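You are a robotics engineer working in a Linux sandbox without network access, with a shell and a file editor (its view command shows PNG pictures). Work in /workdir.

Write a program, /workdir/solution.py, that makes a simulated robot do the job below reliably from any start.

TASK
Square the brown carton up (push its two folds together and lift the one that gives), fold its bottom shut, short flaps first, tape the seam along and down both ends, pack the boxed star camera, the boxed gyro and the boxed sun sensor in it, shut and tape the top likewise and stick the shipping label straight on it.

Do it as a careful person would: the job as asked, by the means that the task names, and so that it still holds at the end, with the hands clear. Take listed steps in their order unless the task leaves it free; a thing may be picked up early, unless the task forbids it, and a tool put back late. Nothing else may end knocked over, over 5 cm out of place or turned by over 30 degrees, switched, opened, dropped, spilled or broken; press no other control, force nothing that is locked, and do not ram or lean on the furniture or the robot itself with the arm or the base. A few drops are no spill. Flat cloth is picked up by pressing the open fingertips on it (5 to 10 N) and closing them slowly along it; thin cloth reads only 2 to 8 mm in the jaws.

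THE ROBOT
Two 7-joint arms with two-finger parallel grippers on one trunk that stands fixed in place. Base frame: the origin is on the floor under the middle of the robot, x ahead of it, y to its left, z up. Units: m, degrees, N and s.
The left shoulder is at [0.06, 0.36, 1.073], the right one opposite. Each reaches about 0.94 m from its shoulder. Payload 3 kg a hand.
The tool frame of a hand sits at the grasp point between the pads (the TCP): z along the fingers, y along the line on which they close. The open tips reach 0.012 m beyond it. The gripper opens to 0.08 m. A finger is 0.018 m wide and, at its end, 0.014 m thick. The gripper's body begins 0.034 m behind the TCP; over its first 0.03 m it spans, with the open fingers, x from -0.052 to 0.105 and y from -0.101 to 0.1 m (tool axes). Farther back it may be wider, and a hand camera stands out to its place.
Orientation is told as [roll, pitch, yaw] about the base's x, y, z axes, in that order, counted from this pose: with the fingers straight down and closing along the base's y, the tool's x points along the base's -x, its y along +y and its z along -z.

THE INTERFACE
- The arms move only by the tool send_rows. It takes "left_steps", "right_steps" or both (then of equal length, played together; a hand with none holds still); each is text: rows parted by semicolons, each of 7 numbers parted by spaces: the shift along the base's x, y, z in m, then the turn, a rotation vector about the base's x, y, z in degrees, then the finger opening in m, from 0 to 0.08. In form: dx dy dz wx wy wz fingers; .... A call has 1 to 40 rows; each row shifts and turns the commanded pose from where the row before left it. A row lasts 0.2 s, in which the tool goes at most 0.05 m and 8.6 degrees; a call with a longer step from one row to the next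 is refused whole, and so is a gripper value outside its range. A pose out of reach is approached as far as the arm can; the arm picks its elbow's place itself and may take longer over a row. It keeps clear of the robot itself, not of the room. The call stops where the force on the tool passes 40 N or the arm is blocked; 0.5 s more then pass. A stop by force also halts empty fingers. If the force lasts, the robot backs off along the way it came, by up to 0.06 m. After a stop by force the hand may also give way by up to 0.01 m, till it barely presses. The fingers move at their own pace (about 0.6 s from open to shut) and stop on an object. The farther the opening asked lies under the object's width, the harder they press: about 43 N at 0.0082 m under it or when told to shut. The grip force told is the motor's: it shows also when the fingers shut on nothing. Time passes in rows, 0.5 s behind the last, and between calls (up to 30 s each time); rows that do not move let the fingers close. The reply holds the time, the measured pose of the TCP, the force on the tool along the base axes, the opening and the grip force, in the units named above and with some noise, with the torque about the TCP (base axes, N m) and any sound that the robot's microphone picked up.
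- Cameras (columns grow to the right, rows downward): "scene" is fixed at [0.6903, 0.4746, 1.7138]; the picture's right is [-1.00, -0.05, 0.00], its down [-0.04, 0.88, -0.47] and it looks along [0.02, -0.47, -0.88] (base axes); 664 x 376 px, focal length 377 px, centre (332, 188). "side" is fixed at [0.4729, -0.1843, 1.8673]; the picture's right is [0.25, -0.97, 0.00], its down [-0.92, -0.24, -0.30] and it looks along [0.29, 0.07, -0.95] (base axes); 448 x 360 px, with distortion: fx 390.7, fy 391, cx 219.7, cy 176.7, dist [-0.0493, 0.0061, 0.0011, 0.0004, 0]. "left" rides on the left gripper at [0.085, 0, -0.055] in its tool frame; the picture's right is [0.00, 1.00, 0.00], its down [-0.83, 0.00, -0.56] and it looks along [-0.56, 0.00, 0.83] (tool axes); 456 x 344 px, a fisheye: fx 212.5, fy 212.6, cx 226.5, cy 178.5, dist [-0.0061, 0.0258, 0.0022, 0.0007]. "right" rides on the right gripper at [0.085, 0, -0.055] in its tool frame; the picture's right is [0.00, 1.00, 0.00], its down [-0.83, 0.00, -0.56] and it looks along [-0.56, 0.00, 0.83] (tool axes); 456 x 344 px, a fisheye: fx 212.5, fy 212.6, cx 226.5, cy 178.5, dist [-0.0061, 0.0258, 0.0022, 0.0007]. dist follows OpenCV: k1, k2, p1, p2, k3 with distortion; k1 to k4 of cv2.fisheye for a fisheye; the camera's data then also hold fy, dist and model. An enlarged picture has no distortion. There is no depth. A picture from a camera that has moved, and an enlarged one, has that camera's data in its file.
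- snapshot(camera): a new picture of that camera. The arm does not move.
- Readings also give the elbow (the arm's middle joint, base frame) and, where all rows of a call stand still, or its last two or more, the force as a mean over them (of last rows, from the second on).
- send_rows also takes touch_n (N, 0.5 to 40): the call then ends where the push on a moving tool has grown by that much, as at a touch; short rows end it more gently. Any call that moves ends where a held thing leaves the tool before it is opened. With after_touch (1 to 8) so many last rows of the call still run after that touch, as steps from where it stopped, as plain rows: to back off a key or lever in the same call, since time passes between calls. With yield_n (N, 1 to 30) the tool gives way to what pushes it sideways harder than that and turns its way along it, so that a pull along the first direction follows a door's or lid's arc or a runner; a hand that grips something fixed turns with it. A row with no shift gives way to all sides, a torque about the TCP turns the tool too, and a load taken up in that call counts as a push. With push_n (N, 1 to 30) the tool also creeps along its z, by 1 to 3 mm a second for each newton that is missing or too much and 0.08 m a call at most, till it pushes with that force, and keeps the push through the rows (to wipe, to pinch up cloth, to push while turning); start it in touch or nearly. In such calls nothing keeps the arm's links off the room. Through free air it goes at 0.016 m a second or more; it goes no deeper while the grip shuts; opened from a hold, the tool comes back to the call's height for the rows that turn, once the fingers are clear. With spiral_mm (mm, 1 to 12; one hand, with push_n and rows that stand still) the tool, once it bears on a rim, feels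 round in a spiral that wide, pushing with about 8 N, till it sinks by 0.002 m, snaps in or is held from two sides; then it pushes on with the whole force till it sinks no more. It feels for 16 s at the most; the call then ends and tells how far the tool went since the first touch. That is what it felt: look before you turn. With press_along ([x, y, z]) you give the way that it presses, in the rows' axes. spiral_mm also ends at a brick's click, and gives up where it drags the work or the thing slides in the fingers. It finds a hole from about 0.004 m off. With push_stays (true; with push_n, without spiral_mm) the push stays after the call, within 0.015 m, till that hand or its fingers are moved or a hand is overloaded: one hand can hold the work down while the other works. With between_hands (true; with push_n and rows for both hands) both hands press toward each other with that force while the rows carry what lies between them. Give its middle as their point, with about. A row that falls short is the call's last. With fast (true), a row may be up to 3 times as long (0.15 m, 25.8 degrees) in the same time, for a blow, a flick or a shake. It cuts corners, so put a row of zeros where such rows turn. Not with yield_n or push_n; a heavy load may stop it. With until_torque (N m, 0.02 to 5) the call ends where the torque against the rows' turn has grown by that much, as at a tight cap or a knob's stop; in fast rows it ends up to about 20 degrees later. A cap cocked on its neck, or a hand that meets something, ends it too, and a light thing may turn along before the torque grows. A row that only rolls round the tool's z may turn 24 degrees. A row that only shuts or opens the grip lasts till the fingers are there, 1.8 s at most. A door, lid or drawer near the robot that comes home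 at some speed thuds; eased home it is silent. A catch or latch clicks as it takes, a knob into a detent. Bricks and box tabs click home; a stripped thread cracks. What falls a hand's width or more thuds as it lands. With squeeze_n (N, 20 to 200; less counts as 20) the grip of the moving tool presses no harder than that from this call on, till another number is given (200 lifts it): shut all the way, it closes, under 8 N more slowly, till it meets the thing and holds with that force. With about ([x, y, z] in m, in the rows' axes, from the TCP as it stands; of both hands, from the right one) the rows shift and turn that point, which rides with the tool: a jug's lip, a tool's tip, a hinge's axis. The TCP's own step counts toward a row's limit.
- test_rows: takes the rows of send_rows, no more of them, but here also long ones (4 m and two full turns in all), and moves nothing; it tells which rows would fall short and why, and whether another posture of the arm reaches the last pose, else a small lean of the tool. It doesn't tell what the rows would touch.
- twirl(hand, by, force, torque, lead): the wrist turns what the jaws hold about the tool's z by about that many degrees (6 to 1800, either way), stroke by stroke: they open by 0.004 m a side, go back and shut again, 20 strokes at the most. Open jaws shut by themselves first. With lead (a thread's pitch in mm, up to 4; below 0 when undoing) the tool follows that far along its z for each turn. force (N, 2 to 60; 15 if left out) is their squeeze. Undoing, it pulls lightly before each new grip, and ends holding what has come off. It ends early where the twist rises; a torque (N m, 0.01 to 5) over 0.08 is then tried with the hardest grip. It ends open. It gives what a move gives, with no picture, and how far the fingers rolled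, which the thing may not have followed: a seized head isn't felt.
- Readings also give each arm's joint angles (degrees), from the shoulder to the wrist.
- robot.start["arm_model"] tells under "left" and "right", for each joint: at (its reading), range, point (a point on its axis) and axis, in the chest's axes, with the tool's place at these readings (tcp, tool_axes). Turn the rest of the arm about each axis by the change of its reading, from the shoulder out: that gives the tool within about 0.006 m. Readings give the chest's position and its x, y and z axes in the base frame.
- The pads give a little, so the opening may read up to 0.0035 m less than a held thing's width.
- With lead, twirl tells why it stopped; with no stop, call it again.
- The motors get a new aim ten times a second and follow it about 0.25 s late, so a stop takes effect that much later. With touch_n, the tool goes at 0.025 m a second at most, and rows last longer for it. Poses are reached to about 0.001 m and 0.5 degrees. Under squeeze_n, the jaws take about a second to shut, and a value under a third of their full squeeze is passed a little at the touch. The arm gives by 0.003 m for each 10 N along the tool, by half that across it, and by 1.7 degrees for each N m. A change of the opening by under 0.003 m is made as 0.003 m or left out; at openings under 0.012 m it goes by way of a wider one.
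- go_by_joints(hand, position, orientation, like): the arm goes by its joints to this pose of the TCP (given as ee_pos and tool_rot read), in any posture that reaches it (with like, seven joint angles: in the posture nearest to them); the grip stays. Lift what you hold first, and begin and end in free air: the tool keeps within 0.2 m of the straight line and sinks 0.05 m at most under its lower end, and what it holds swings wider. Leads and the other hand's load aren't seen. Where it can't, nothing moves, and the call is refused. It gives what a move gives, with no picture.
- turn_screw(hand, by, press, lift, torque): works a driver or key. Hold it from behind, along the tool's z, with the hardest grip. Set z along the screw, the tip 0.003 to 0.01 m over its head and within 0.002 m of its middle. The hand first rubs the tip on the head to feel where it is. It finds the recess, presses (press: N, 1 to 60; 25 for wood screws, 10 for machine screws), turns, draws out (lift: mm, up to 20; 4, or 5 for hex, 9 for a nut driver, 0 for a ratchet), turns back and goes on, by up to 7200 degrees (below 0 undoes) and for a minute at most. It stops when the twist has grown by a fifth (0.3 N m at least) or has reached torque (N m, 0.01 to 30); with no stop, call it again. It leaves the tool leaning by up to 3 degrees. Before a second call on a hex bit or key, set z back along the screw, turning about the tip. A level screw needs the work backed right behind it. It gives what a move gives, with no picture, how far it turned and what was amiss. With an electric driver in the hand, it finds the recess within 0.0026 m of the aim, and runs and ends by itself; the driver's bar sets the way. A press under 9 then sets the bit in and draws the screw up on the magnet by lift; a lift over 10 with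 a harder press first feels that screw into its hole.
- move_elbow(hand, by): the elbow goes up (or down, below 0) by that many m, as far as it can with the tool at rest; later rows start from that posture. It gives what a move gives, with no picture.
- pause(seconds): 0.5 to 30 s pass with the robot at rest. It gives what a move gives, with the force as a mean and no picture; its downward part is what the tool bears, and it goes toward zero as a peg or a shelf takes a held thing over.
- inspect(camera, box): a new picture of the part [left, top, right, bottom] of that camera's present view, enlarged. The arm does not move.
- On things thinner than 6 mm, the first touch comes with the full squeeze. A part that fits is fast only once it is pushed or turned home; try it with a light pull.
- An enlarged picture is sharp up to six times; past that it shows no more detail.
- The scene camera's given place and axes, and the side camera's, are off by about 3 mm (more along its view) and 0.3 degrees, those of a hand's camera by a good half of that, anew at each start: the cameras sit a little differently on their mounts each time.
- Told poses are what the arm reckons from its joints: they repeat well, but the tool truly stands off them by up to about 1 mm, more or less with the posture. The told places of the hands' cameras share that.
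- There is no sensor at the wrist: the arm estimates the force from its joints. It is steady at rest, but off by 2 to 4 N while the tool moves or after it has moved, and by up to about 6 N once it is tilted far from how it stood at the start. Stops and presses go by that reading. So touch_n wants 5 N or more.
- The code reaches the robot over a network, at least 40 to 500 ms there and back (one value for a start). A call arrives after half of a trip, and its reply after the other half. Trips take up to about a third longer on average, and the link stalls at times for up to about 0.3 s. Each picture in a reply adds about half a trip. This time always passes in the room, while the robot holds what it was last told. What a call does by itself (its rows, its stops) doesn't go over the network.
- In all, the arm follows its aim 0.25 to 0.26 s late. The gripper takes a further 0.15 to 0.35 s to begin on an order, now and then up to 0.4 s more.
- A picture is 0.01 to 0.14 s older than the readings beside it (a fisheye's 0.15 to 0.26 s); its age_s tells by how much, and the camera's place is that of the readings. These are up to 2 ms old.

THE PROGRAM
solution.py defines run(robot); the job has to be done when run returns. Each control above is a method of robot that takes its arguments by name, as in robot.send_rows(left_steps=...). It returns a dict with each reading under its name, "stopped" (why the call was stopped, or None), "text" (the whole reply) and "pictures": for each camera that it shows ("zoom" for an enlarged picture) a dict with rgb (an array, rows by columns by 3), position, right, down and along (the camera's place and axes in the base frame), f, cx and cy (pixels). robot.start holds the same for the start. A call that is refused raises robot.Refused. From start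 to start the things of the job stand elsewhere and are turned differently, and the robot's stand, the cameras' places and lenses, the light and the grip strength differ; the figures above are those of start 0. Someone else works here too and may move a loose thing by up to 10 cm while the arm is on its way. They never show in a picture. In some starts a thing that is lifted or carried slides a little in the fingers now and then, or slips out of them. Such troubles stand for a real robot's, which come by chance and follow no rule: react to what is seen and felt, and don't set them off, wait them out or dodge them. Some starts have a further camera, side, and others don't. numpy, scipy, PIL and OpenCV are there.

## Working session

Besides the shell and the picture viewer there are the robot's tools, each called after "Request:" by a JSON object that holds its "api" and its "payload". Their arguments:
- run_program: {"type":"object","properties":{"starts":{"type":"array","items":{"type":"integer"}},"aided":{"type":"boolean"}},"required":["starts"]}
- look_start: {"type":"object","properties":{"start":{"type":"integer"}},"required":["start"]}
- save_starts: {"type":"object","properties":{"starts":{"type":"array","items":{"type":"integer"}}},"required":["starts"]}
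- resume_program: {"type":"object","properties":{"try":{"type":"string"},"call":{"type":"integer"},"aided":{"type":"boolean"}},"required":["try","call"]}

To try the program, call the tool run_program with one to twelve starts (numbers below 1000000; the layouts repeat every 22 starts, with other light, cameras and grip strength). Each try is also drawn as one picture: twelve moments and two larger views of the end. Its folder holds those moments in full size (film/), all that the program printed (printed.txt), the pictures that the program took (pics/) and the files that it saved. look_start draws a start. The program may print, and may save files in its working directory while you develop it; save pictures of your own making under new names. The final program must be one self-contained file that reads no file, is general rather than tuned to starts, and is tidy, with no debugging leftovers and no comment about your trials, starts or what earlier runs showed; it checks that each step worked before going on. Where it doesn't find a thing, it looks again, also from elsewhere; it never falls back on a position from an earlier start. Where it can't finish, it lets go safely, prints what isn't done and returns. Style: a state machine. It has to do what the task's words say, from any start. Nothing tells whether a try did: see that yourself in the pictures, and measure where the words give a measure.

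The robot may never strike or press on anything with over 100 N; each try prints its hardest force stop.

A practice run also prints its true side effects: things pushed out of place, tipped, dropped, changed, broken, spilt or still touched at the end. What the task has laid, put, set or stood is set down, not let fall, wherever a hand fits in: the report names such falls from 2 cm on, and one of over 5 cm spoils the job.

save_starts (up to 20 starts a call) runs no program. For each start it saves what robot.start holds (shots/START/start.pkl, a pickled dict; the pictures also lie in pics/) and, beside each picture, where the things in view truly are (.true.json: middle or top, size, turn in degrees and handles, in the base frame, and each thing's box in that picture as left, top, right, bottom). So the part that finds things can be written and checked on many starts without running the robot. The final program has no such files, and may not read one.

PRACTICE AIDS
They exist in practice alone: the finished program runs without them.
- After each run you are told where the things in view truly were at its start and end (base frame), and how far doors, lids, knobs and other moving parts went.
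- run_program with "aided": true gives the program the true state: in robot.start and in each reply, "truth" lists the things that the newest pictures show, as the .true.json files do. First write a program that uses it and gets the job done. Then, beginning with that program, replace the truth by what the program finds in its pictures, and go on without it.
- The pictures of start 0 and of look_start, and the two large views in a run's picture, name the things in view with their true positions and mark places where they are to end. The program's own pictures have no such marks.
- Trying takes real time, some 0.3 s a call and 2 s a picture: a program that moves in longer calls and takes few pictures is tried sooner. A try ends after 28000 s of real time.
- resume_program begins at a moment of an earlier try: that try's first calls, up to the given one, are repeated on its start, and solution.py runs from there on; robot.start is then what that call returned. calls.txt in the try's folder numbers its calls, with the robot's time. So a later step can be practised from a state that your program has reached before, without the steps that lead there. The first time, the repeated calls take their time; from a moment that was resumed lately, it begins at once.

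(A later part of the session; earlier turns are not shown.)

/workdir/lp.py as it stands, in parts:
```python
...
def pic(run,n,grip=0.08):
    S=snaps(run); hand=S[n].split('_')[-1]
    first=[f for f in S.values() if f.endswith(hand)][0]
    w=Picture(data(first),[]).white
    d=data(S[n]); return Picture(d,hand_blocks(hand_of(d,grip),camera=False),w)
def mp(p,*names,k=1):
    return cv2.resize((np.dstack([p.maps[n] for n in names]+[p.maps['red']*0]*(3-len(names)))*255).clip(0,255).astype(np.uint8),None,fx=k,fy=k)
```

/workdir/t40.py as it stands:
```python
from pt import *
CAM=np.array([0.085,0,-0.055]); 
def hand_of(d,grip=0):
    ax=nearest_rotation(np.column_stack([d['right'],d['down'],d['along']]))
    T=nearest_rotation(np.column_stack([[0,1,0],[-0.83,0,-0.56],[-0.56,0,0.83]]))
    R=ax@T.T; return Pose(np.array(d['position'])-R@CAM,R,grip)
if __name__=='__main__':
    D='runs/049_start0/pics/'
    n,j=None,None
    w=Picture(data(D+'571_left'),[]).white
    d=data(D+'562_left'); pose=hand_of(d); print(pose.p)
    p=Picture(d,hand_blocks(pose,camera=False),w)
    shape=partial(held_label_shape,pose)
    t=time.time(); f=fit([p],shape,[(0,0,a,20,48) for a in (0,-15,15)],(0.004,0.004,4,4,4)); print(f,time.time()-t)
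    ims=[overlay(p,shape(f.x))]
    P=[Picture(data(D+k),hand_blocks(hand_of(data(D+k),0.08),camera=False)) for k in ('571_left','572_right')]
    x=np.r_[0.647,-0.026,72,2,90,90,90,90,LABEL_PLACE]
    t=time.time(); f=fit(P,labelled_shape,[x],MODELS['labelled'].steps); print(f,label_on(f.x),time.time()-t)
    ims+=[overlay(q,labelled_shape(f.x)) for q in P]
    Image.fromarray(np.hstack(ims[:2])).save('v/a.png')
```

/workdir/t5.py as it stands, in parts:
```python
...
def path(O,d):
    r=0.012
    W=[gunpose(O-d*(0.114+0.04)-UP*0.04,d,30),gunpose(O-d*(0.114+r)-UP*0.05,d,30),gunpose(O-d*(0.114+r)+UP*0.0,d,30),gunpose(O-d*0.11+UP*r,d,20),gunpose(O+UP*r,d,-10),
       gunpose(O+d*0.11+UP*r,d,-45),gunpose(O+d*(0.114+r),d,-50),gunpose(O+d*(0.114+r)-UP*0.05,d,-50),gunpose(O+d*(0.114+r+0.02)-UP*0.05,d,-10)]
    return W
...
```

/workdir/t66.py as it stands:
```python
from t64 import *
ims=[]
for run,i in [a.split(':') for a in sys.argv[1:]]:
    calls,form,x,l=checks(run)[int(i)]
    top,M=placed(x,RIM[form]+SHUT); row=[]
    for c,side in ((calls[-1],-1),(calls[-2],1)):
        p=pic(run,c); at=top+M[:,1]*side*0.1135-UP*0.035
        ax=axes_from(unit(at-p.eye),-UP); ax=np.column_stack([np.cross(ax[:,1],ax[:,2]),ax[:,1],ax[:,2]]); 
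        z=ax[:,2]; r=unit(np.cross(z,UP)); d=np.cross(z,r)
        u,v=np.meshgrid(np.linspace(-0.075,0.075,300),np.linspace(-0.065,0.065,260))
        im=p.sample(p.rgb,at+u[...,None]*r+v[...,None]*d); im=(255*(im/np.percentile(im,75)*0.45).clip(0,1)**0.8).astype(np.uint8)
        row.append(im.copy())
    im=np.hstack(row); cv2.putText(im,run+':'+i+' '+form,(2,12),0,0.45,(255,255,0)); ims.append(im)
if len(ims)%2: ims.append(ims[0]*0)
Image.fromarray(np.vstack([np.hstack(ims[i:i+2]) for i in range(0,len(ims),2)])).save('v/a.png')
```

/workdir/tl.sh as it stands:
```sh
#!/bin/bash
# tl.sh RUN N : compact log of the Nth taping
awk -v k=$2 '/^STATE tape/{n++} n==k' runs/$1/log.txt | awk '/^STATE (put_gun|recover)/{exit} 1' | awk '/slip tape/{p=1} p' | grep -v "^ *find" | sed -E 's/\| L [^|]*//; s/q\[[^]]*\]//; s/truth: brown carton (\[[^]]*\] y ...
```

```bash
cd /workdir; for r in 15 16 18 28 1 7 9 17; do echo $r $(grep shares runs/062_start$r/log.txt | tr -d '\n' | sed 's/ *shares//g'); done; echo; ./tl.sh 062_start17 1; ./tl.sh 062_start7 2;  python3 t66.py 062_start17:0 062_start17:1 062_start7:0 062_start7:1 062_start7:2 062_start9:0
```

```text
15 [0. 1. 1.] [0. 1. 1.]
16 [1. 1. 1.] [1. 1. 1.]
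18 [1. 1. 1.] [1. 1. 1.]
28 [1. 1. 1.]
1 [1. 1. 1.] [1. 1. 1.]
7 [0.08 1. 1. ] [1. 1. 1.] [0.25 1. 1. ] [0.08 1. 1. ] [0.17 1. 1. ] [0.17 1. 1. ] [0.17 1. 1. ] [0.08 1. 1. ] [0.08 1. 1. ] [0.08 1. 1. ]
9 [1. 1. 1.] [1. 1. 1.]
17 [0.08 1. 1. ] [0.08 1. 1. ] [0.08 1. 1. ] [0.08 1. 1. ] [0.08 1. 1. ] [0. 1. 1.] [0. 1. 1.] [0.08 1. 1. ]

 slip tape gun [0. 0. 0.] truth: red tape gun [0.813, -0.25, 1.038] y158.0 t90 
116 F[ 0 0 -5] g0.0221 c [0.622, -0.091, 0.866] y-20.0 r [-0.0007 -0.1382 -0.0502] 
117 F[ 3 -1 -6] g0.0224 rip c [0.621, -0.091, 0.867] y-20.0 r [-0.0013 -0.1163 -0.0509] 
118 F[ 2 -1 -6] g0.0224 c [0.622, -0.091, 0.866] y-20.0 r [-0.0011 -0.1163 -0.0512] 
119 F[ 1 0 -7] g0.0224 c [0.622, -0.091, 0.866] y-20.0 r [-0.0016 -0.1163 -0.0171] 
120 F[ 0 -1 -6] g0.0221 c [0.622, -0.091, 0.866] y-20.0 r [-0.0008 -0.1131 0.0148] 
121 F[ 0 -1 4] g0.0224 snap, rip c [0.622, -0.091, 0.866] y-20.0 r [ 0.0001 -0.0964 0.0085] 
122 F[1 0 3] g0.0224 rip, rip c [0.621, -0.092, 0.866] y-20.0 r [0.0007 0.0024 0.0079] 
123 tape:1848 send c [0.622, -0.091, 0.866] y-20.0 r [0.0009 0.0032 0.0081] 
124 F[-1 0 3] g0.0224 c [0.622, -0.092, 0.866] y-20.0 r [0.0008 0.0033 0.008 ] 
125 F[-2 -1 1] g0.0224 rip, rip, rip c [0.621, -0.092, 0.866] y-20.0 r [-0.0003 0.1043 0.0028] 
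126 F[-1 -1 -4] g0.0221 c [0.622, -0.092, 0.866] y-20.0 r [-0.0005 0.1349 -0.0137] 
127 F[-2 0 -5] g0.0221 rip / c [0.624, -0.092, 0.866] y-19.0 r [-0.0001 0.1254 -0.0132] 
128 F[-9 3 -4] g0.0221 c [0.626, -0.092, 0.866] y-19.0 r [-0.0001 0.1228 -0.0159] 
129 F[-8 2 -5] g0.0221 rip c [0.626, -0.092, 0.866] y-19.0 r [ 0.0002 0.1222 -0.0571] 
130 F[ 0 0 -6] g0.0234 c [0.626, -0.092, 0.866] y-19.0 r [ 0.0005 0.1203 -0.0554] 
131 F[-2 -3 -5] g0.0234 c [0.626, -0.092, 0.867] y-19.0 r [ 0. 0.1233 -0.0554] 
132 F[-2 -2 -5] g0.0234 c [0.626, -0.092, 0.867] y-19.0 r [-0. 0.1227 -0.0553] 
133 F[-5 0 -3] g0.0234 c [0.626, -0.092, 0.866] y-19.0 r [ 0.0006 0.1257 -0.0552] 
134 F[-9 4 1] g0.0234 c [0.626, -0.092, 0.866] y-19.0 r [ 0.0022 0.1292 -0.0539] 
135 F[-1 0 -5] g0.0234 c [0.626, -0.092, 0.866] y-19.0 r [ 0.0004 0.1602 -0.0489] 
136 F[-1 -1 -6] g0.0234 snap c [0.625, -0.091, 0.866] y-19.0 r [-0.1697 0.0402 -0.0311] 

 slip tape gun [0. 0. 0.] truth: red tape gun [0.794, -0.257, 1.041] y153.0 t91 
145 F[-2 -1 -4] g0.0221 c [0.622, -0.092, 0.866] y-21.0 r [ 0.0004 -0.1387 -0.0487] 
146 F[ 0 -1 -5] g0.0221 rip / c [0.61, -0.087, 0.866] y-22.0 r [ 0.0005 -0.1142 -0.0496] 
147 F[ 2 -2 -4] g0.0221 c [0.61, -0.087, 0.866] y-22.0 r [-0.0008 -0.114 -0.0496] 
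148 F[ 0 -1 -5] g0.0221 c [0.61, -0.087, 0.866] y-22.0 r [ 0.0001 -0.1142 -0.0159] 
149 F[-1 -2 -5] g0.0221 c [0.61, -0.087, 0.866] y-22.0 r [-0.0005 -0.1129 0.016 ] 
150 F[-1 -2 4] g0.0221 rip c [0.61, -0.087, 0.866] y-22.0 r [ 0.0008 -0.0975 0.0074] 
151 F[-2 -2 3] g0.0221 rip, rip c [0.61, -0.087, 0.866] y-22.0 r [0.0003 0.0039 0.0073] 
152 tape:1848 send c [0.61, -0.087, 0.866] y-22.0 r [0.0002 0.0041 0.0072] 
153 F[-2 -1 4] g0.0221 c [0.61, -0.087, 0.866] y-22.0 r [0.0002 0.0043 0.0073] 
154 F[-2 -2 2] g0.0224 rip, rip, rip c [0.61, -0.087, 0.866] y-22.0 r [-0.0015 0.1039 0.0034] 
155 F[ 0 -1 -4] g0.0221 c [0.61, -0.087, 0.866] y-22.0 r [-0.0016 0.1349 -0.0149] 
156 F[-1 -2 -4] g0.0221 rip / c [0.613, -0.087, 0.866] y-22.0 r [-0.0006 0.1316 -0.0145] 
157 F[-10 3 -3] g0.0234 rip c [0.617, -0.088, 0.866] y-21.0 r [-0.0004 0.1228 -0.0164] 
158 F[-8 1 -1] g0.0235 rip c [0.617, -0.088, 0.866] y-21.0 r [-0.0003 0.1224 -0.0576] 
159 F[-1 -1 -5] g0.0238 c [0.616, -0.088, 0.867] y-21.0 r [-0.0015 0.1197 -0.0541] 
160 F[-2 1 -3] g0.0234 c [0.616, -0.088, 0.866] y-21.0 r [-0.0003 0.1226 -0.0547] 
161 F[-7 2 -1] g0.0234 c [0.616, -0.088, 0.866] y-21.0 r [ 0.0007 0.1269 -0.055 ] 
162 F[-9 4 3] g0.0237 c [0.616, -0.088, 0.866] y-21.0 r [ 0.0015 0.1284 -0.0532] 
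163 F[-9 3 6] g0.0243 c [0.616, -0.088, 0.866] y-21.0 r [ 0.002 0.1287 -0.0524] 
164 F[-1 -2 -5] g0.0222 c [0.616, -0.088, 0.867] y-21.0 r [ 0.0002 0.1602 -0.0486] 
165 F[-1 0 -4] g0.0222 snap c [0.615, -0.088, 0.866] y-21.0 r [-0.1699 0.0412 -0.0304] 
```

View /workdir/v/a.png

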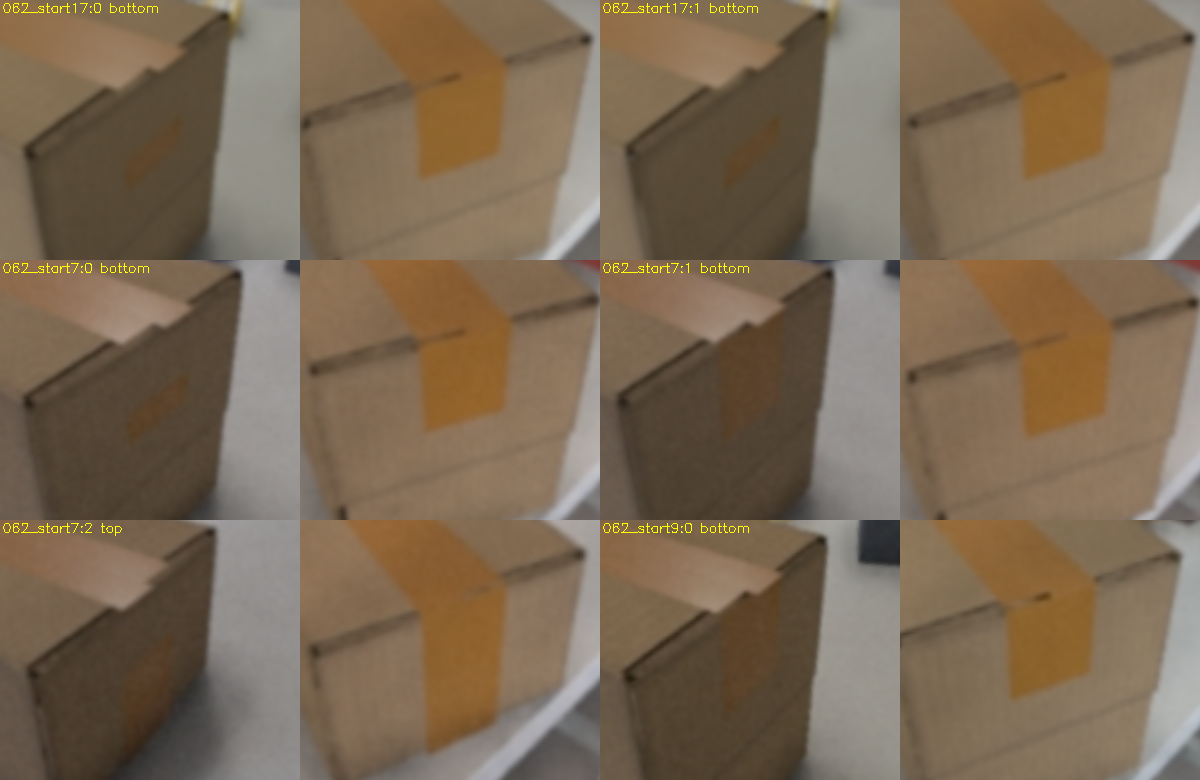

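```bash
cd /workdir && grep -n "^STATE\|^[a-z_]*:" runs/062_start17/log.txt | sed -n 1,16p; echo; grep -n "^STATE\|^[a-z_]*:" runs/062_start15/log.txt | sed -n 11,24p;  ./tl.sh 062_start15 1 | head -9; grep -n -B6 "fingers missed" runs/062_start15/log.txt | cut -c1-220 | head -24
```

```text
1:STATE survey call 0 t=0 wall=0
12:STATE make_room call 3 t=2 wall=11
39:STATE make_room call 19 t=42 wall=72
62:STATE make_room call 32 t=66 wall=106
63:STATE square_up call 32 t=66 wall=107
68:STATE survey call 35 t=70 wall=113
79:STATE make_room call 38 t=75 wall=122
80:STATE square_up call 38 t=75 wall=123
85:STATE survey call 41 t=81 wall=132
96:STATE make_room call 44 t=86 wall=142
97:STATE square_up call 44 t=86 wall=142
102:STATE survey call 47 t=92 wall=153
113:STATE make_room call 50 t=97 wall=162
114:STATE square_up call 50 t=97 wall=162
135:STATE check_squared call 61 t=129 wall=211
141:STATE tip_over call 65 t=134 wall=220

137:STATE fold_long_flaps call 73 t=136 wall=211
151:STATE tape call 81 t=154 wall=235
173:tape: the fingers missed the tape gun
174:STATE recover call 93 t=176 wall=269
190:STATE set_right call 103 t=189 wall=290
191:STATE tape call 103 t=189 wall=290
211:tape: the fingers missed the tape gun
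212:STATE recover call 114 t=210 wall=316
229:STATE set_right call 125 t=228 wall=335
230:STATE tape call 125 t=228 wall=335
252:tape: the fingers missed the tape gun
253:STATE recover call 137 t=250 wall=363
269:STATE set_right call 147 t=263 wall=380
270:STATE tape call 147 t=263 wall=380

167- truth: brown carton [0.618, -0.102, 0.866] y-18.0 t90 lb=92.8 lw=87.4 fb=89.0 bb=89.1 lt=0.0 rb=89.7 ft=0.5 bt=0.7
168- [91 172s] take:1477 send | R [ 0.7947 -0.3451 0.7699] F[0 1 4] g0.0219 q[-17 60 25 75 -28 51 27]
169- truth: brown carton [0.618, -0.102, 0.866] y-18.0 t90 lb=92.8 lw=87.4 fb=89.0 bb=89.1 lt=0.0 rb=89.7 ft=0.5 bt=0.7
170- [92 172s] take:1478 snap right
171- [93 176s] tape:1839 send | L [ 0.5657 -0.0037 0.9742] F[1 0 0] g0.0784 q[ 25 12 9 128 -40 14 51]
172- truth: brown carton [0.618, -0.102, 0.866] y-18.0 t90 lb=92.8 fb=52.0 bb=52.3 lw=87.4 rb=89.6 lt=0.0 ft=0.6 bt=1.1 roller [-0.2637 -0.4259 -0.1517]
173:tape: the fingers missed the tape gun
--
205- truth: brown carton [0.617, -0.101, 0.866] y-18.0 t90 lb=92.8 lw=87.4 fb=89.9 bb=90.0 lt=0.0 rb=89.7 ft=0.8 bt=1.1
206- [112 207s] take:1477 send | R [ 0.7954 -0.3447 0.7699] F[1 0 3] g0.0219 q[-21 63 32 74 -36 53 29]
207- truth: brown carton [0.617, -0.101, 0.866] y-18.0 t90 lb=92.8 lw=87.4 fb=89.9 bb=90.0 lt=0.0 rb=89.7 ft=0.8 bt=1.1
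208- [113 207s] take:1478 snap right
209- [114 210s] tape:1839 send | L [ 0.5654 -0.0029 0.9744] F[0 0 1] g0.0784 q[ 33 12 1 128 -35 13 47]
210- truth: brown carton [0.617, -0.101, 0.866] y-18.0 t90 lb=92.7 fb=52.8 bb=53.0 lw=87.4 rb=89.7 lt=0.0 ft=1.0 bt=1.2 roller [-0.2572 -0.4298 -0.152 ]
211:tape: the fingers missed the tape gun
--
246- truth: brown carton [0.616, -0.101, 0.866] y-18.0 t90 lb=92.7 lw=87.4 fb=88.8 bb=89.1 lt=0.0 rb=89.7 ft=1.2 bt=0.9
247- [135 247s] take:1477 send | R [ 0.7945 -0.3445 0.7691] F[ 0 -1 -1] g0.0219 q[-18 61 27 75 -31 51 27]
248- truth: brown carton [0.617, -0.101, 0.866] y-18.0 t90 lb=92.7 lw=87.4 fb=88.8 bb=89.1 lt=0.0 rb=89.7 ft=1.2 bt=0.9
249- [136 247s] take:1478 snap right
250- [137 250s] tape:1839 send | L [ 0.566 -0.0022 0.9747] F[1 1 0] g0.0774 q[ 40 12 -6 129 -31 12 44]
251- truth: brown carton [0.617, -0.1, 0.866] y-18.0 t90 lb=92.7 fb=52.8 bb=53.0 lw=87.4 rb=89.7 lt=0.0 ft=1.3 bt=1.3 roller [-0.2559 -0.4291 -0.1516]
252:tape: the fingers missed the tape gun
--
```

```bash
cd /workdir && grep -n "^STATE\|^[a-z_]*:" runs/062_start28/log.txt | sed -n 26,80p | cut -c1-140; grep -n "slip\|find tape\|find_fallen" runs/062_start28/log.txt | tail -32 | cut -c1-260
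```

```text
388:STATE push_gyro_to_wall call 209 t=397 wall=604
405:STATE pack call 219 t=415 wall=626
437:STATE pack call 237 t=444 wall=666
469:STATE fold_short_flaps call 255 t=472 wall=702
483:STATE turn_for_taping call 263 t=491 wall=729
500:STATE fold_long_flaps call 273 t=512 wall=766
514:STATE tape call 281 t=531 wall=801
540:tape: stopped in row 14 (right hand): the held thing left the tool; the commanded pose is now the measured one
541:STATE recover call 295 t=557 wall=853
556:STATE set_right call 307 t=575 wall=882
576:STATE set_right call 320 t=605 wall=920
597:set_right: stopped in row 15 (right hand): the held thing left the tool; the commanded pose is now the measured one
598:STATE recover call 332 t=630 wall=954
611:STATE set_right call 342 t=644 wall=971
629:STATE set_right call 353 t=672 wall=1004
642:STATE set_right call 362 t=694 wall=1029
649:STATE set_right call 367 t=702 wall=1036
650:STATE tape call 367 t=702 wall=1036
675:tape: the tape gun has slid in the fingers
676:STATE recover call 381 t=729 wall=1076
700:STATE set_right call 397 t=756 wall=1114
701:STATE tape call 397 t=756 wall=1114
726:tape: the tape gun has slid in the fingers
727:STATE recover call 411 t=785 wall=1167
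734:recover: stopped in row 11 (right hand): the held thing left the tool; the commanded pose is now the measured one
735:STATE recover call 416 t=795 wall=1188
751:STATE set_right call 429 t=816 wall=1225
758:set_right: the tape gun is out of reach
759:STATE recover call 434 t=829 wall=1240
772:STATE set_right call 444 t=844 wall=1263
779:set_right: the tape gun is out of reach
780:STATE recover call 449 t=856 wall=1280
793:STATE set_right call 459 t=871 wall=1305
800:set_right: the tape gun is out of reach
801:STATE recover call 464 t=884 wall=1324
814:STATE set_right call 474 t=899 wall=1347
821:set_right: the tape gun is out of reach
822:STATE recover call 479 t=912 wall=1361
184:    slip tape gun [0. 0. 0.] truth: red tape gun [0.806, -0.243, 1.041] y158.0 t90
237: [124 250s] gun_slip:1524 snap right
238:    slip tape gun [0. 0. 0.] truth: red tape gun [0.801, -0.461, 0.812] y0.0 t2
355:    find tape gun: [ 0.8031 -0.4597  2.25    0.    ] fits [(0.93, 0.83), (0.93, 0.83)] truth: 
517:    find tape gun: [ 0.7997 -0.4606  1.125   0.    ] fits [(0.97, 0.83)] truth: red tape gun [0.801, -0.459, 0.769] y0.0 t0
526:    find tape gun: [ 0.8009 -0.4597  0.9375  0.    ] fits [(0.98, 0.85)] truth: red tape gun [0.801, -0.459, 0.769] y0.0 t0
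555:    find_fallen tape gun: [  0.8246  -0.1943 -15.2736   1.    ] fits [(0.7, 0.55, [0.825, -0.194, -15.274, 1.0]), (0.7, 0.55, [0.825, -0.194, -15.075, 1.0]), (0.7, 0.55, [0.823, -0.194, -15.101, 1.0]), (0.56, 0.22, [0.669, -0.076, 145.236, 1.0])] truth: re
562:    find_fallen tape gun: [  0.8231  -0.1945 -15.0224   1.    ] fits [(0.62, 0.52, [0.823, -0.195, -15.022, 1.0]), (0.36, 0.39, [0.82, -0.198, -35.022, 0.0]), (0.28, 0.28, [0.812, -0.201, -32.96, 3.0]), (0.23, 0.24, [0.809, -0.206, -32.491, 2.0])] truth: r
582:    find_fallen tape gun: [  0.7639  -0.278  -14.309    1.    ] fits [(0.63, 0.58, [0.764, -0.278, -14.309, 1.0]), (0.37, 0.44, [0.761, -0.283, -33.621, 0.0]), (0.3, 0.3, [0.756, -0.285, -29.403, 3.0]), (0.25, 0.29, [0.756, -0.293, -31.496, 2.0])] truth: r
610:    find_fallen tape gun: [  0.6681  -0.2737 -16.707    2.    ] fits [(0.91, 0.91, [0.668, -0.274, -16.707, 2.0]), (0.91, 0.91, [0.667, -0.273, -16.756, 2.0]), (0.77, 0.91, [0.668, -0.272, -16.019, 3.0]), (0.77, 0.9, [0.668, -0.271, -16.319, 3.0])] truth: 
617:    find_fallen tape gun: [  0.6656  -0.2711 -16.4244   2.    ] fits [(0.87, 0.87, [0.666, -0.271, -16.424, 2.0]), (0.87, 0.87, [0.666, -0.271, -16.427, 2.0]), (0.87, 0.86, [0.666, -0.271, -15.87, 2.0]), (0.87, 0.86, [0.665, -0.271, -16.244, 2.0])] truth: 
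635:    find_fallen tape gun: [  0.6396  -0.2963 -12.8776   2.    ] fits [(0.87, 0.85, [0.64, -0.296, -12.878, 2.0]), (0.87, 0.86, [0.641, -0.296, -13.079, 2.0]), (0.87, 0.85, [0.639, -0.296, -12.909, 2.0]), (0.87, 0.85, [0.641, -0.296, -12.694, 2.0])] truth: 
648:    find_fallen tape gun: [  0.5938  -0.4237 -38.4181   0.    ] fits [(0.89, 0.82, [0.594, -0.424, -38.418, 0.0]), (0.52, 0.76, [0.598, -0.422, -19.293, 1.0]), (0.46, 0.47, [0.583, -0.435, -39.043, 3.0]), (0.35, 0.37, [0.58, -0.437, -39.918, 2.0])] truth: 
653:    find tape gun: [  0.5924  -0.4237 -38.7931   0.    ] fits [(0.98, 0.87)] truth: red tape gun [0.593, -0.423, 0.769] y-39.0 t0
660:    find tape gun: [  0.593   -0.4231 -38.8868   0.    ] fits [(0.98, 0.88)] truth: red tape gun [0.593, -0.423, 0.769] y-39.0 t0
671: [380 725s] gun_slip:1524 snap right
672:    slip tape gun [0.0074 0.0011 1.    ] truth: red tape gun [0.805, -0.249, 0.965] y157.0 t90
682: [387 742s] gun_slip:1524 snap right
683:    slip tape gun [0. 0. 0.] truth: red tape gun [0.594, -0.424, 0.813] y-39.0 t1
699:    find tape gun: [  0.5952  -0.4255 -37.5      0.    ] fits [(0.97, 0.79), (0.47, 0.44)] truth: red tape gun [0.594, -0.423, 0.769] y-39.0 t0
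704:    find tape gun: [  0.5932  -0.4236 -38.0625   0.    ] fits [(0.98, 0.86)] truth: red tape gun [0.594, -0.423, 0.769] y-39.0 t0
711:    find tape gun: [  0.5934  -0.423  -38.0625   0.    ] fits [(0.98, 0.86)] truth: red tape gun [0.594, -0.423, 0.769] y-39.0 t0
722: [410 781s] gun_slip:1524 snap right
723:    slip tape gun [0.0101 0.     0.    ] truth: red tape gun [0.809, -0.243, 0.965] y158.0 t90
750:    find_fallen tape gun: [   0.8877   -0.2013 -121.759     2.    ] fits [(0.85, 0.67, [0.888, -0.201, -121.759, 2.0]), (0.85, 0.67, [0.888, -0.202, -121.273, 2.0]), (0.85, 0.67, [0.888, -0.201, -121.461, 2.0]), (0.84, 0.67, [0.888, -0.202, -121.011, 2.0])
757:    find_fallen tape gun: [   0.8867   -0.2019 -122.5535    2.    ] fits [(0.9, 0.91, [0.887, -0.202, -122.554, 2.0]), (0.9, 0.91, [0.887, -0.201, -122.286, 2.0]), (0.41, 0.66, [0.942, -0.139, -125.255, 3.0]), (0.4, 0.65, [0.942, -0.139, -125.179, 3.0])] t
771:    find_fallen tape gun: [   0.8884   -0.2018 -121.5377    2.    ] fits [(0.84, 0.67, [0.888, -0.202, -121.538, 2.0]), (0.84, 0.67, [0.888, -0.202, -121.496, 2.0]), (0.84, 0.66, [0.888, -0.201, -121.366, 2.0]), (0.84, 0.66, [0.888, -0.201, -121.63, 2.0])]
778:    find_fallen tape gun: [   0.8868   -0.2003 -122.3265    2.    ] fits [(0.89, 0.91, [0.887, -0.2, -122.326, 2.0]), (0.9, 0.9, [0.887, -0.2, -122.272, 2.0]), (0.41, 0.65, [0.947, -0.14, -128.179, 3.0]), (0.41, 0.64, [0.938, -0.146, -127.076, 3.0])] truth
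792:    find_fallen tape gun: [   0.8882   -0.2019 -121.6211    2.    ] fits [(0.84, 0.67, [0.888, -0.202, -121.621, 2.0]), (0.84, 0.66, [0.887, -0.202, -121.576, 2.0]), (0.84, 0.66, [0.888, -0.202, -121.622, 2.0]), (0.84, 0.66, [0.887, -0.201, -121.336, 2.0])
799:    find_fallen tape gun: [   0.8872   -0.201  -122.5051    2.    ] fits [(0.9, 0.91, [0.887, -0.201, -122.505, 2.0]), (0.9, 0.9, [0.886, -0.201, -121.804, 2.0]), (0.4, 0.66, [0.949, -0.141, -129.38, 3.0]), (0.4, 0.66, [0.94, -0.137, -124.616, 3.0])] truth
813:    find_fallen tape gun: [   0.8884   -0.2022 -121.4336    2.    ] fits [(0.85, 0.67, [0.888, -0.202, -121.434, 2.0]), (0.85, 0.67, [0.888, -0.202, -121.733, 2.0]), (0.85, 0.67, [0.888, -0.202, -121.622, 2.0]), (0.84, 0.67, [0.888, -0.202, -121.461, 2.0])
820:    find_fallen tape gun: [   0.8873   -0.201  -122.3801    2.    ] fits [(0.91, 0.91, [0.887, -0.201, -122.38, 2.0]), (0.9, 0.9, [0.887, -0.202, -122.366, 2.0]), (0.4, 0.66, [0.941, -0.137, -124.505, 3.0]), (0.4, 0.66, [0.942, -0.137, -125.554, 3.0])] tru
```

```bash
cd /workdir && cat lp.py | head -40; cat mont.py; python3 - <<'E'
import sys; sys.path.insert(0,'/workdir')
from lp import *
from job import *
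from PIL import Image
import numpy as np
ims=[]
for run,call in (('062_start15',92),('062_start15',113),('062_start28',374),('062_start28',380)):
    try:
        d=pic(run,call); print(run,call,type(d))
    except Exception as e: print(e)
E
grep -n "snap right" runs/062_start28/log.txt | tail -22 | cut -c1-80
```

```text
from t40 import *
import re,glob
def snaps(run):
    """call number -> picture path (no extension)"""
    log=open(f'runs/{run}/log.txt').read().split('\n')
    s=[int(re.findall(r'\[(\d+) ',l)[0]) for l in log if ' snap ' in l and l.lstrip().startswith('[')]
    pics=[f[:-4] for f in sorted(glob.glob(f'runs/{run}/pics/*.png'),key=lambda f:int(f.split('/')[-1].split('_')[0])) if '/000_' not in f]
    return dict(zip(s,pics[-len(s):]))
def pic(run,n,grip=0.08):
    S=snaps(run); hand=S[n].split('_')[-1]
    first=[f for f in S.values() if f.endswith(hand)][0]
    w=Picture(data(first),[]).white
    d=data(S[n]); return Picture(d,hand_blocks(hand_of(d,grip),camera=False),w)
def mp(p,*names,k=1):
    return cv2.resize((np.dstack([p.maps[n] for n in names]+[p.maps['red']*0]*(3-len(names)))*255).clip(0,255).astype(np.uint8),None,fx=k,fy=k)
import sys
from PIL import Image, ImageDraw
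def mont(files, out, cols=2, scale=1.0, label=True):
    ims=[Image.open(f).convert('RGB') for f in files]
    ims=[m.resize((int(m.width*scale),int(m.height*scale)),Image.LANCZOS) for m in ims]
    w=max(m.width for m in ims); h=max(m.height for m in ims)
    rows=(len(ims)+cols-1)//cols
    W=Image.new('RGB',(w*cols,h*rows))
    d=ImageDraw.Draw(W)
    for i,m in enumerate(ims):
        W.paste(m,((i%cols)*w,(i//cols)*h))
        if label: d.text(((i%cols)*w+3,(i//cols)*h+3),files[i].split('/')[-1],fill=(255,255,0))
    W.save(out)
if __name__=='__main__':
    mont(sys.argv[4:],sys.argv[1],int(sys.argv[2]),float(sys.argv[3]))
062_start15 92 <class 'job.Picture'>
062_start15 113 <class 'job.Picture'>
374
062_start28 380 <class 'job.Picture'>
694: [394 753s] look_from:1406 snap right
698: [397 756s] look_from:1406 snap right
703: [399 759s] reach_for_gun:1509 snap right
710: [403 769s] take_gun:1514 snap right
718: [407 774s] take:1478 snap right
722: [410 781s] gun_slip:1524 snap right
745: [426 813s] look_from:1406 snap right
749: [429 816s] look_from:1406 snap right
754: [432 826s] look_from:1406 snap right
756: [434 829s] look_from:1406 snap right
766: [441 840s] look_from:1406 snap right
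770: [444 844s] look_from:1406 snap right
775: [447 853s] look_from:1406 snap right
777: [449 856s] look_from:1406 snap right
787: [456 868s] look_from:1406 snap right
791: [459 871s] look_from:1406 snap right
796: [462 881s] look_from:1406 snap right
798: [464 884s] look_from:1406 snap right
808: [471 896s] look_from:1406 snap right
812: [474 899s] look_from:1406 snap right
817: [477 909s] look_from:1406 snap right
819: [479 912s] look_from:1406 snap right
```

```bash
cd /workdir && python3 - <<'E'
import sys; sys.path.insert(0,'/workdir')
from lp import *
rows=[]
for run,calls in (('062_start15',(92,)),('062_start28',(407,410))):
    for c in calls:
        p=pic(run,c,0.022)
        rows.append(np.vstack([p.rgb.astype(np.uint8),mp(p,'red','card')]))
cv2.imwrite('v/a.png',np.hstack(rows)[...,::-1])
E
grep "find tape gun" runs/062_start15/log.txt | head -5
```

```text
    find tape gun: [  0.8363  -0.3369 -11.4375   0.    ] fits [(0.88, 0.8), (0.88, 0.81)] truth: red tape gun [0.836, -0.337, 0.769] y-12.0 t0
    find tape gun: [  0.8348  -0.3356 -11.4375   0.    ] fits [(0.98, 0.86)] truth: red tape gun [0.836, -0.337, 0.769] y-12.0 t0
    find tape gun: [  0.8344  -0.3369 -12.1875   0.    ] fits [(0.99, 0.88)] truth: red tape gun [0.836, -0.337, 0.769] y-12.0 t0
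    find tape gun: [  0.8354  -0.3367 -10.875    0.    ] fits [(0.92, 0.81), (0.92, 0.82)] truth: red tape gun [0.836, -0.336, 0.769] y-12.0 t0
    find tape gun: [  0.8351  -0.3356 -11.25     0.    ] fits [(0.98, 0.88)] truth: red tape gun [0.836, -0.336, 0.769] y-12.0 t0
```

View /workdir/v/a.png

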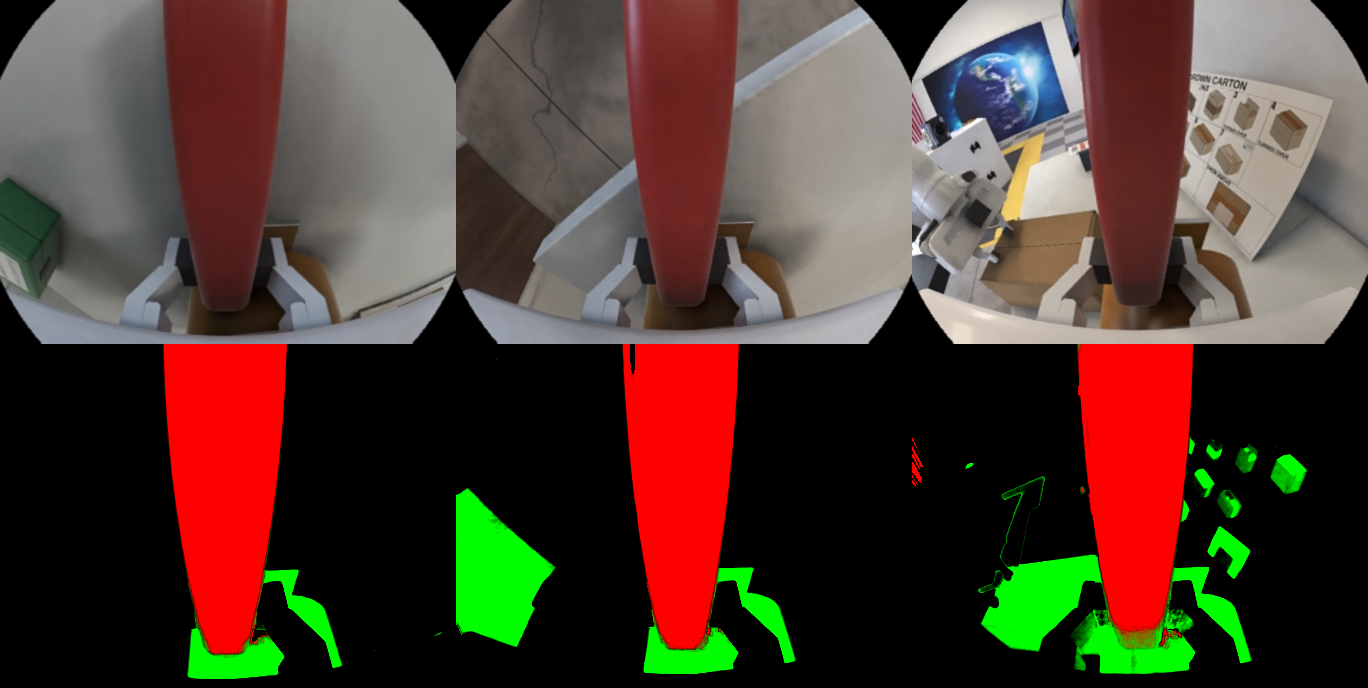

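```bash
cd /workdir && grep -h "slip tape gun" runs/0[3-6]*/log.txt | grep -v "\[0. 0. 0.\]" | wc -l; grep "slip tape gun" runs/0[4-6]*/log.txt | grep -v "\[0. 0. 0.\]" | cut -c6-170 | tail -40; grep -c "slip tape gun" runs/0[4-6]*/log.txt | awk -F: '{s+=$2} END {print s}'; grep "left the tool" runs/0[3-6]*/log.txt | grep -v TEXT | cut -c6-100; grep -l slips.pkl *.py
```

```text
70
053_start7/log.txt:    slip tape gun [ 0.0054 -0.002  -2.    ] truth: red tape gun [0.797, -0.32, 0.809] y0.0 t0
054_start7/log.txt:    slip tape gun [-0.0044 -0.0082  8.625 ] truth: red tape gun [0.796, -0.323, 0.807] y0.0 t9
054_start7/log.txt:    slip tape gun None truth: red tape gun [0.802, -0.243, 0.807] y28.0 t10
054_start9/log.txt:    slip tape gun [0.0009 0.0008 3.875 ] truth: red tape gun [0.709, -0.356, 0.81] y0.0 t3
054_start9/log.txt:    slip tape gun [0.002 0.    6.   ] truth: red tape gun [0.7, -0.213, 0.81] y0.0 t4
054_start9/log.txt:    slip tape gun [0.0014 0.     6.    ] truth: red tape gun [0.7, -0.213, 0.81] y0.0 t5
056_start12/log.txt:    slip tape gun [ 0.002  0.    -3.125] truth: red tape gun [0.841, -0.267, 0.932] y160.0 t90
056_start17/log.txt:    slip tape gun [ 0.    -0.002  7.   ] truth: red tape gun [0.868, -0.459, 0.807] y-2.0 t8
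056_start17/log.txt:    slip tape gun [-0.008  -0.0039 11.125 ] truth: red tape gun [0.867, -0.456, 0.807] y-1.0 t9
056_start17/log.txt:    slip tape gun [ 0.     -0.0037  7.    ] truth: red tape gun [0.865, -0.458, 0.809] y-1.0 t6
056_start17/log.txt:    slip tape gun [-0.0009 -0.004   2.    ] truth: red tape gun [0.866, -0.458, 0.81] y-2.0 t6
056_start17/log.txt:    slip tape gun [ 0.0005 -0.0032  3.    ] truth: red tape gun [0.868, -0.457, 0.81] y-1.0 t5
056_start17/log.txt:    slip tape gun [ 0.0001 -0.0024  6.    ] truth: red tape gun [0.866, -0.457, 0.81] y-2.0 t5
056_start17/log.txt:    slip tape gun [ 0.0001 -0.003   4.    ] truth: red tape gun [0.869, -0.457, 0.81] y-2.0 t7
056_start21/log.txt:    slip tape gun [0.0004 0.     6.    ] truth: red tape gun [0.799, -0.335, 0.813] y0.0 t3
057_start17/log.txt:    slip tape gun [-0.0005 -0.007  10.25  ] truth: red tape gun [0.867, -0.458, 0.807] y-1.0 t11
059_start17/log.txt:    slip tape gun [ 0.0003 -0.003   8.    ] truth: red tape gun [0.869, -0.458, 0.808] y-1.0 t7
062_start15/log.txt:    slip tape gun [0.     0.0001 6.    ] truth: red tape gun [0.816, -0.244, 1.039] y141.0 t95
062_start15/log.txt:    slip tape gun [ 0.0003 -0.0022  6.25  ] truth: red tape gun [0.836, -0.337, 0.809] y-11.0 t6
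062_start17/log.txt:    slip tape gun [-0.0006 -0.002  10.    ] truth: red tape gun [0.869, -0.456, 0.807] y-1.0 t9
062_start17/log.txt:    slip tape gun [-0.012 -0.006 15.   ] truth: red tape gun [0.868, -0.457, 0.804] y-1.0 t14
062_start17/log.txt:    slip tape gun None truth: red tape gun [0.869, -0.457, 0.808] y0.0 t8
062_start17/log.txt:    slip tape gun None truth: red tape gun [0.869, -0.456, 0.806] y-1.0 t12
062_start17/log.txt:    slip tape gun [-0.004  -0.0057 15.    ] truth: red tape gun [0.869, -0.457, 0.806] y-1.0 t12
062_start17/log.txt:    slip tape gun [0.0006 0.0004 3.25  ] truth: red tape gun [0.85, -0.234, 1.039] y164.0 t90
062_start17/log.txt:    slip tape gun [0.0001 0.0003 6.    ] truth: red tape gun [0.868, -0.457, 0.813] y-1.0 t2
062_start17/log.txt:    slip tape gun [0.    0.001 6.125] truth: red tape gun [0.87, -0.457, 0.81] y-1.0 t4
062_start28/log.txt:    slip tape gun [0.0074 0.0011 1.    ] truth: red tape gun [0.805, -0.249, 0.965] y157.0 t90
062_start28/log.txt:    slip tape gun [0.0101 0.     0.    ] truth: red tape gun [0.809, -0.243, 0.965] y158.0 t90
062_start7/log.txt:    slip tape gun None truth: red tape gun [0.796, -0.321, 0.808] y0.0 t10
062_start7/log.txt:    slip tape gun None truth: red tape gun [0.796, -0.32, 0.805] y0.0 t15
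062_start7/log.txt:    slip tape gun [ 0.     -0.0029  5.    ] truth: red tape gun [0.802, -0.242, 0.81] y28.0 t4
062_start7/log.txt:    slip tape gun [-0.0004 -0.005   9.625 ] truth: red tape gun [0.8, -0.243, 0.808] y28.0 t8
062_start7/log.txt:    slip tape gun None truth: red tape gun [0.801, -0.242, 0.808] y28.0 t9
062_start7/log.txt:    slip tape gun [ 0.0004 -0.002   4.25  ] truth: red tape gun [0.802, -0.243, 0.811] y28.0 t4
062_start7/log.txt:    slip tape gun [-0.0008 -0.0064  4.375 ] truth: red tape gun [0.801, -0.243, 0.809] y28.0 t6
062_start7/log.txt:    slip tape gun [ 0.     -0.0044  6.125 ] truth: red tape gun [0.801, -0.242, 0.809] y28.0 t6
062_start7/log.txt:    slip tape gun [ 0.     -0.0048  6.5   ] truth: red tape gun [0.801, -0.244, 0.808] y28.0 t6
062_start9/log.txt:    slip tape gun [0.0021 0.0001 4.    ] truth: red tape gun [0.709, -0.357, 0.81] y0.0 t3
062_start9/log.txt:    slip tape gun [ 0.     -0.0029  4.75  ] truth: red tape gun [0.7, -0.212, 0.811] y0.0 t5
248
048_start2/log.txt:tape: stopped in row 4 (right hand): the held thing left the tool; the comma
048_start2/log.txt:recover: stopped in row 8 (left hand): the held thing left the tool; the com
048_start2/log.txt:pack: stopped in row 4 (left hand): the held thing left the tool; the comman
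051_start17/log.txt:make_room: stopped in row 4 (right hand): the held thing left the tool; the
051_start17/log.txt:tape: stopped (right hand): the held thing left the tool; the commanded pos
051_start2/log.txt:pack: stopped in row 1 (right hand): the held thing left the tool; the comma
051_start2/log.txt:put_gun_back: stopped in row 18 (right hand): the held thing left the tool; 
054_start21/log.txt:tape: stopped (right hand): the held thing left the tool; the commanded pos
054_start5/log.txt:pack: stopped in row 4 (right hand): the held thing left the tool; the comma
054_start6/log.txt:tape: stopped in row 4 (right hand): the held thing left the tool; the comma
056_start21/log.txt:pack: stopped in row 10 (left hand): the held thing left the tool; the comm
062_start28/log.txt:tape: stopped in row 14 (right hand): the held thing left the tool; the com
062_start28/log.txt:set_right: stopped in row 15 (right hand): the held thing left the tool; th
062_start28/log.txt:recover: stopped in row 11 (right hand): the held thing left the tool; the 
t56.py
t57.py
```

```bash
cd /workdir && grep -n "^STATE tape" runs/062_start17/log.txt | head -2; for r in 15 16 18 28 1 7 9 17; do grep -h "gripper_force" runs/062_start$r/calls.txt | head -1; done; head -c 600 runs/062_start17/calls.txt; for n in 1 2 3 4 5; do ./tl.sh 062_start15 $n | head -8; done; grep -m3 "tape:18" runs/062_start17/log.txt | cut -c1-200
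```

```text
205:STATE tape call 101 t=211 wall=335
301:STATE tape call 149 t=308 wall=495
1 2.4 s send_rows
2 2.6 s snapshot
3 2.9 s snapshot
4 7.3 s send_rows
5 12.0 s send_rows
6 12.2 s snapshot
7 13.5 s send_rows
8 16.8 s send_rows
9 18.7 s send_rows
10 18.8 s snapshot
11 20.2 s send_rows
12 23.9 s send_rows
13 28.1 s go_by_joints
14 32.2 s go_by_joints
15 34.9 s send_rows
16 36.5 s send_rows
17 39.2 s send_rows
18 40.9 s send_rows
19 42.1 s send_rows
20 47.2 s send_rows
21 50.2 s send_rows
22 50.4 s snapshot
23 51.4 s send_rows
24 53.9 s send_rows
25 55.6 s send_rows
26 55.8 s snapshot
27 57.0 s send_rows
28 59.7 s send_rows
29 60.6 s send_rows
30 63.3 s send_rows
31 65.2 s sen




 [104 217s] tape:1831 go_b | R [ 0.8449 -0.4733 0.9284] F[0 0 0] g0.0502 q[-20 62 27 46 -24 76 1]
 [106 220s] tape:1834 send | L [0.5766 0.0083 0.9741] F[0 0 0] g0.0795 q[ 25 12 7 128 -34 13 43]
 [107 225s] tape:1835 send | L [0.5767 0.0076 0.9336] F[-4 0 9] g0.0505 q[ 30 17 1 127 -44 8 53]
```

```bash
cd /workdir && cat tl.sh; grep -n "roller" runs/062_start15/log.txt | grep -n "" | sed -n 1,60p | cut -c1-10 | tail -1; awk '/slip tape gun/{n++} n>=1' runs/062_start15/log.txt | grep -A1 "tape:18\|slip tape" | grep -v "^--" | sed 's/q\[[^]]*\]//g; s/truth: brown carton//; s/ l[a-z]=.*roller/ r/; s/ [a-z][a-z]=.*roller/ r/' | cut -c1-150 | head -24
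```

```text
#!/bin/bash
# tl.sh RUN N : compact log of the Nth taping
awk -v k=$2 '/^STATE tape/{n++} n==k' runs/$1/log.txt | awk '/^STATE (put_gun|recover)/{exit} 1' | awk '/slip tape/{p=1} p' | grep -v "^ *find" | sed -E 's/\| L [^|]*//; s/q\[[^]]*\]//; s/truth: brown carton (\[[^]]*\] y[-0-9.]*).*roller/c \1 r/; s/truth:.*roller/r/' | tr '\n' ' ' | sed 's/ \[\([0-9]*\) [0-9]*s\]/\n\1/g' | sed 's/tape:[0-9]* send . R \[[^]]*\]//; s/stopped in row.*measured one//; s/stopped in row.*as far along[^c]*//; s/TEXT heard://' | tr -s ' ' | cut -c1-170; echo
60:535: tr
    slip tape gun [0. 0. 0.] truth: red tape gun [0.802, -0.255, 1.04] y155.0 t91
 [205 365s] tape:1841 send | L [0.5668 0.0011 0.933 ] F[1 1 8] g0.0512  | R [ 0.8404 -0.1003 1.0392] F[ 3 0 -7] g0.0219 
  [0.615, -0.096, 0.866] y-19.0 t90 r [ 0.0006 -0.1398 -0.05 ]
 [206 366s] tape:1842 send | L [0.5659 0.0011 0.9328] F[-1 1 9] g0.0512  | R [ 0.8154 -0.0927 1.0399] F[ 6 -1 -7] g0.0228 
 TEXT heard: rip
 [207 368s] tape:1843 send | L [0.5661 0.0011 0.9328] F[0 1 9] g0.0512  | R [ 0.8166 -0.0933 1.0402] F[ 4 -1 -8] g0.0228 
  [0.615, -0.096, 0.867] y-19.0 t90 r [-0.0013 -0.1168 -0.0498]
 [208 369s] tape:1844 send | L [0.5659 0.0011 0.9328] F[-1 1 8] g0.0512  | R [ 0.8169 -0.0927 1.0742] F[ 4 -2 -7] g0.0228 
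  [0.614, -0.096, 0.867] y-19.0 t90 r [-0.0009 -0.1169 -0.0158]
 [209 372s] tape:1845 send | L [0.5668 0.0014 0.9329] F[2 1 8] g0.0512  | R [ 0.8158 -0.0919 1.1048] F[ 2 0 -8] g0.0219 
  [0.615, -0.096, 0.866] y-19.0 t90 r [-0.0004 -0.1133 0.0158]
 [210 374s] tape:1846 send | L [0.567 0.0014 0.9328] F[3 0 8] g0.0513  | R [ 0.8028 -0.086 1.0969] F[4 0 3] g0.0219 
 TEXT heard: snap, rip
 [211 377s] tape:1847 send | L [0.5669 0.0014 0.9328] F[3 1 8] g0.0513  | R [ 0.69 -0.0432 1.1044] F[4 0 4] g0.0221 
 TEXT heard: rip, rip
 [212 381s] tape:1848 send | L [0.6347 0.0437 0.9454] F[1 3 0] g0.0799 
  [0.615, -0.096, 0.866] y-19.0 t90 bb=90.3 r [0.0013 0.0034 0.0087]
 [213 383s] tape:1850 send | L [0.6344 0.0431 0.9331] F[-3 2 12] g0.0801  | R [ 0.6896 -0.043 1.1044] F[ 1 -1 4] g0.0223 
  [0.615, -0.096, 0.866] y-19.0 t90 bb=90.3 r [0.0013 0.0035 0.0087]
 [214 388s] tape:1851 send | L [0.6345 0.0431 0.933 ] F[-3 2 12] g0.0801  | R [0.3999 0.0663 1.0161] F[ 2 -1 0] g0.0226 
 TEXT heard: rip, rip, rip, rip
 [215 392s] tape:1852 send | L [0.6348 0.043 0.9331] F[-3 3 13] g0.0801  | R [0.3546 0.0835 0.9574] F[ 2 1 -5] g0.0219 
  [0.615, -0.096, 0.866] y-20.0 t90 bb=90.3 r [ 0.0006 0.133 -0.0135]
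 [216 394s] tape:1853 send | L [0.6356 0.0428 0.9333] F[1 2 2] g0.0799  | R [0.3652 0.0798 0.9572] F[ 2 -1 -6] g0.0219 
```

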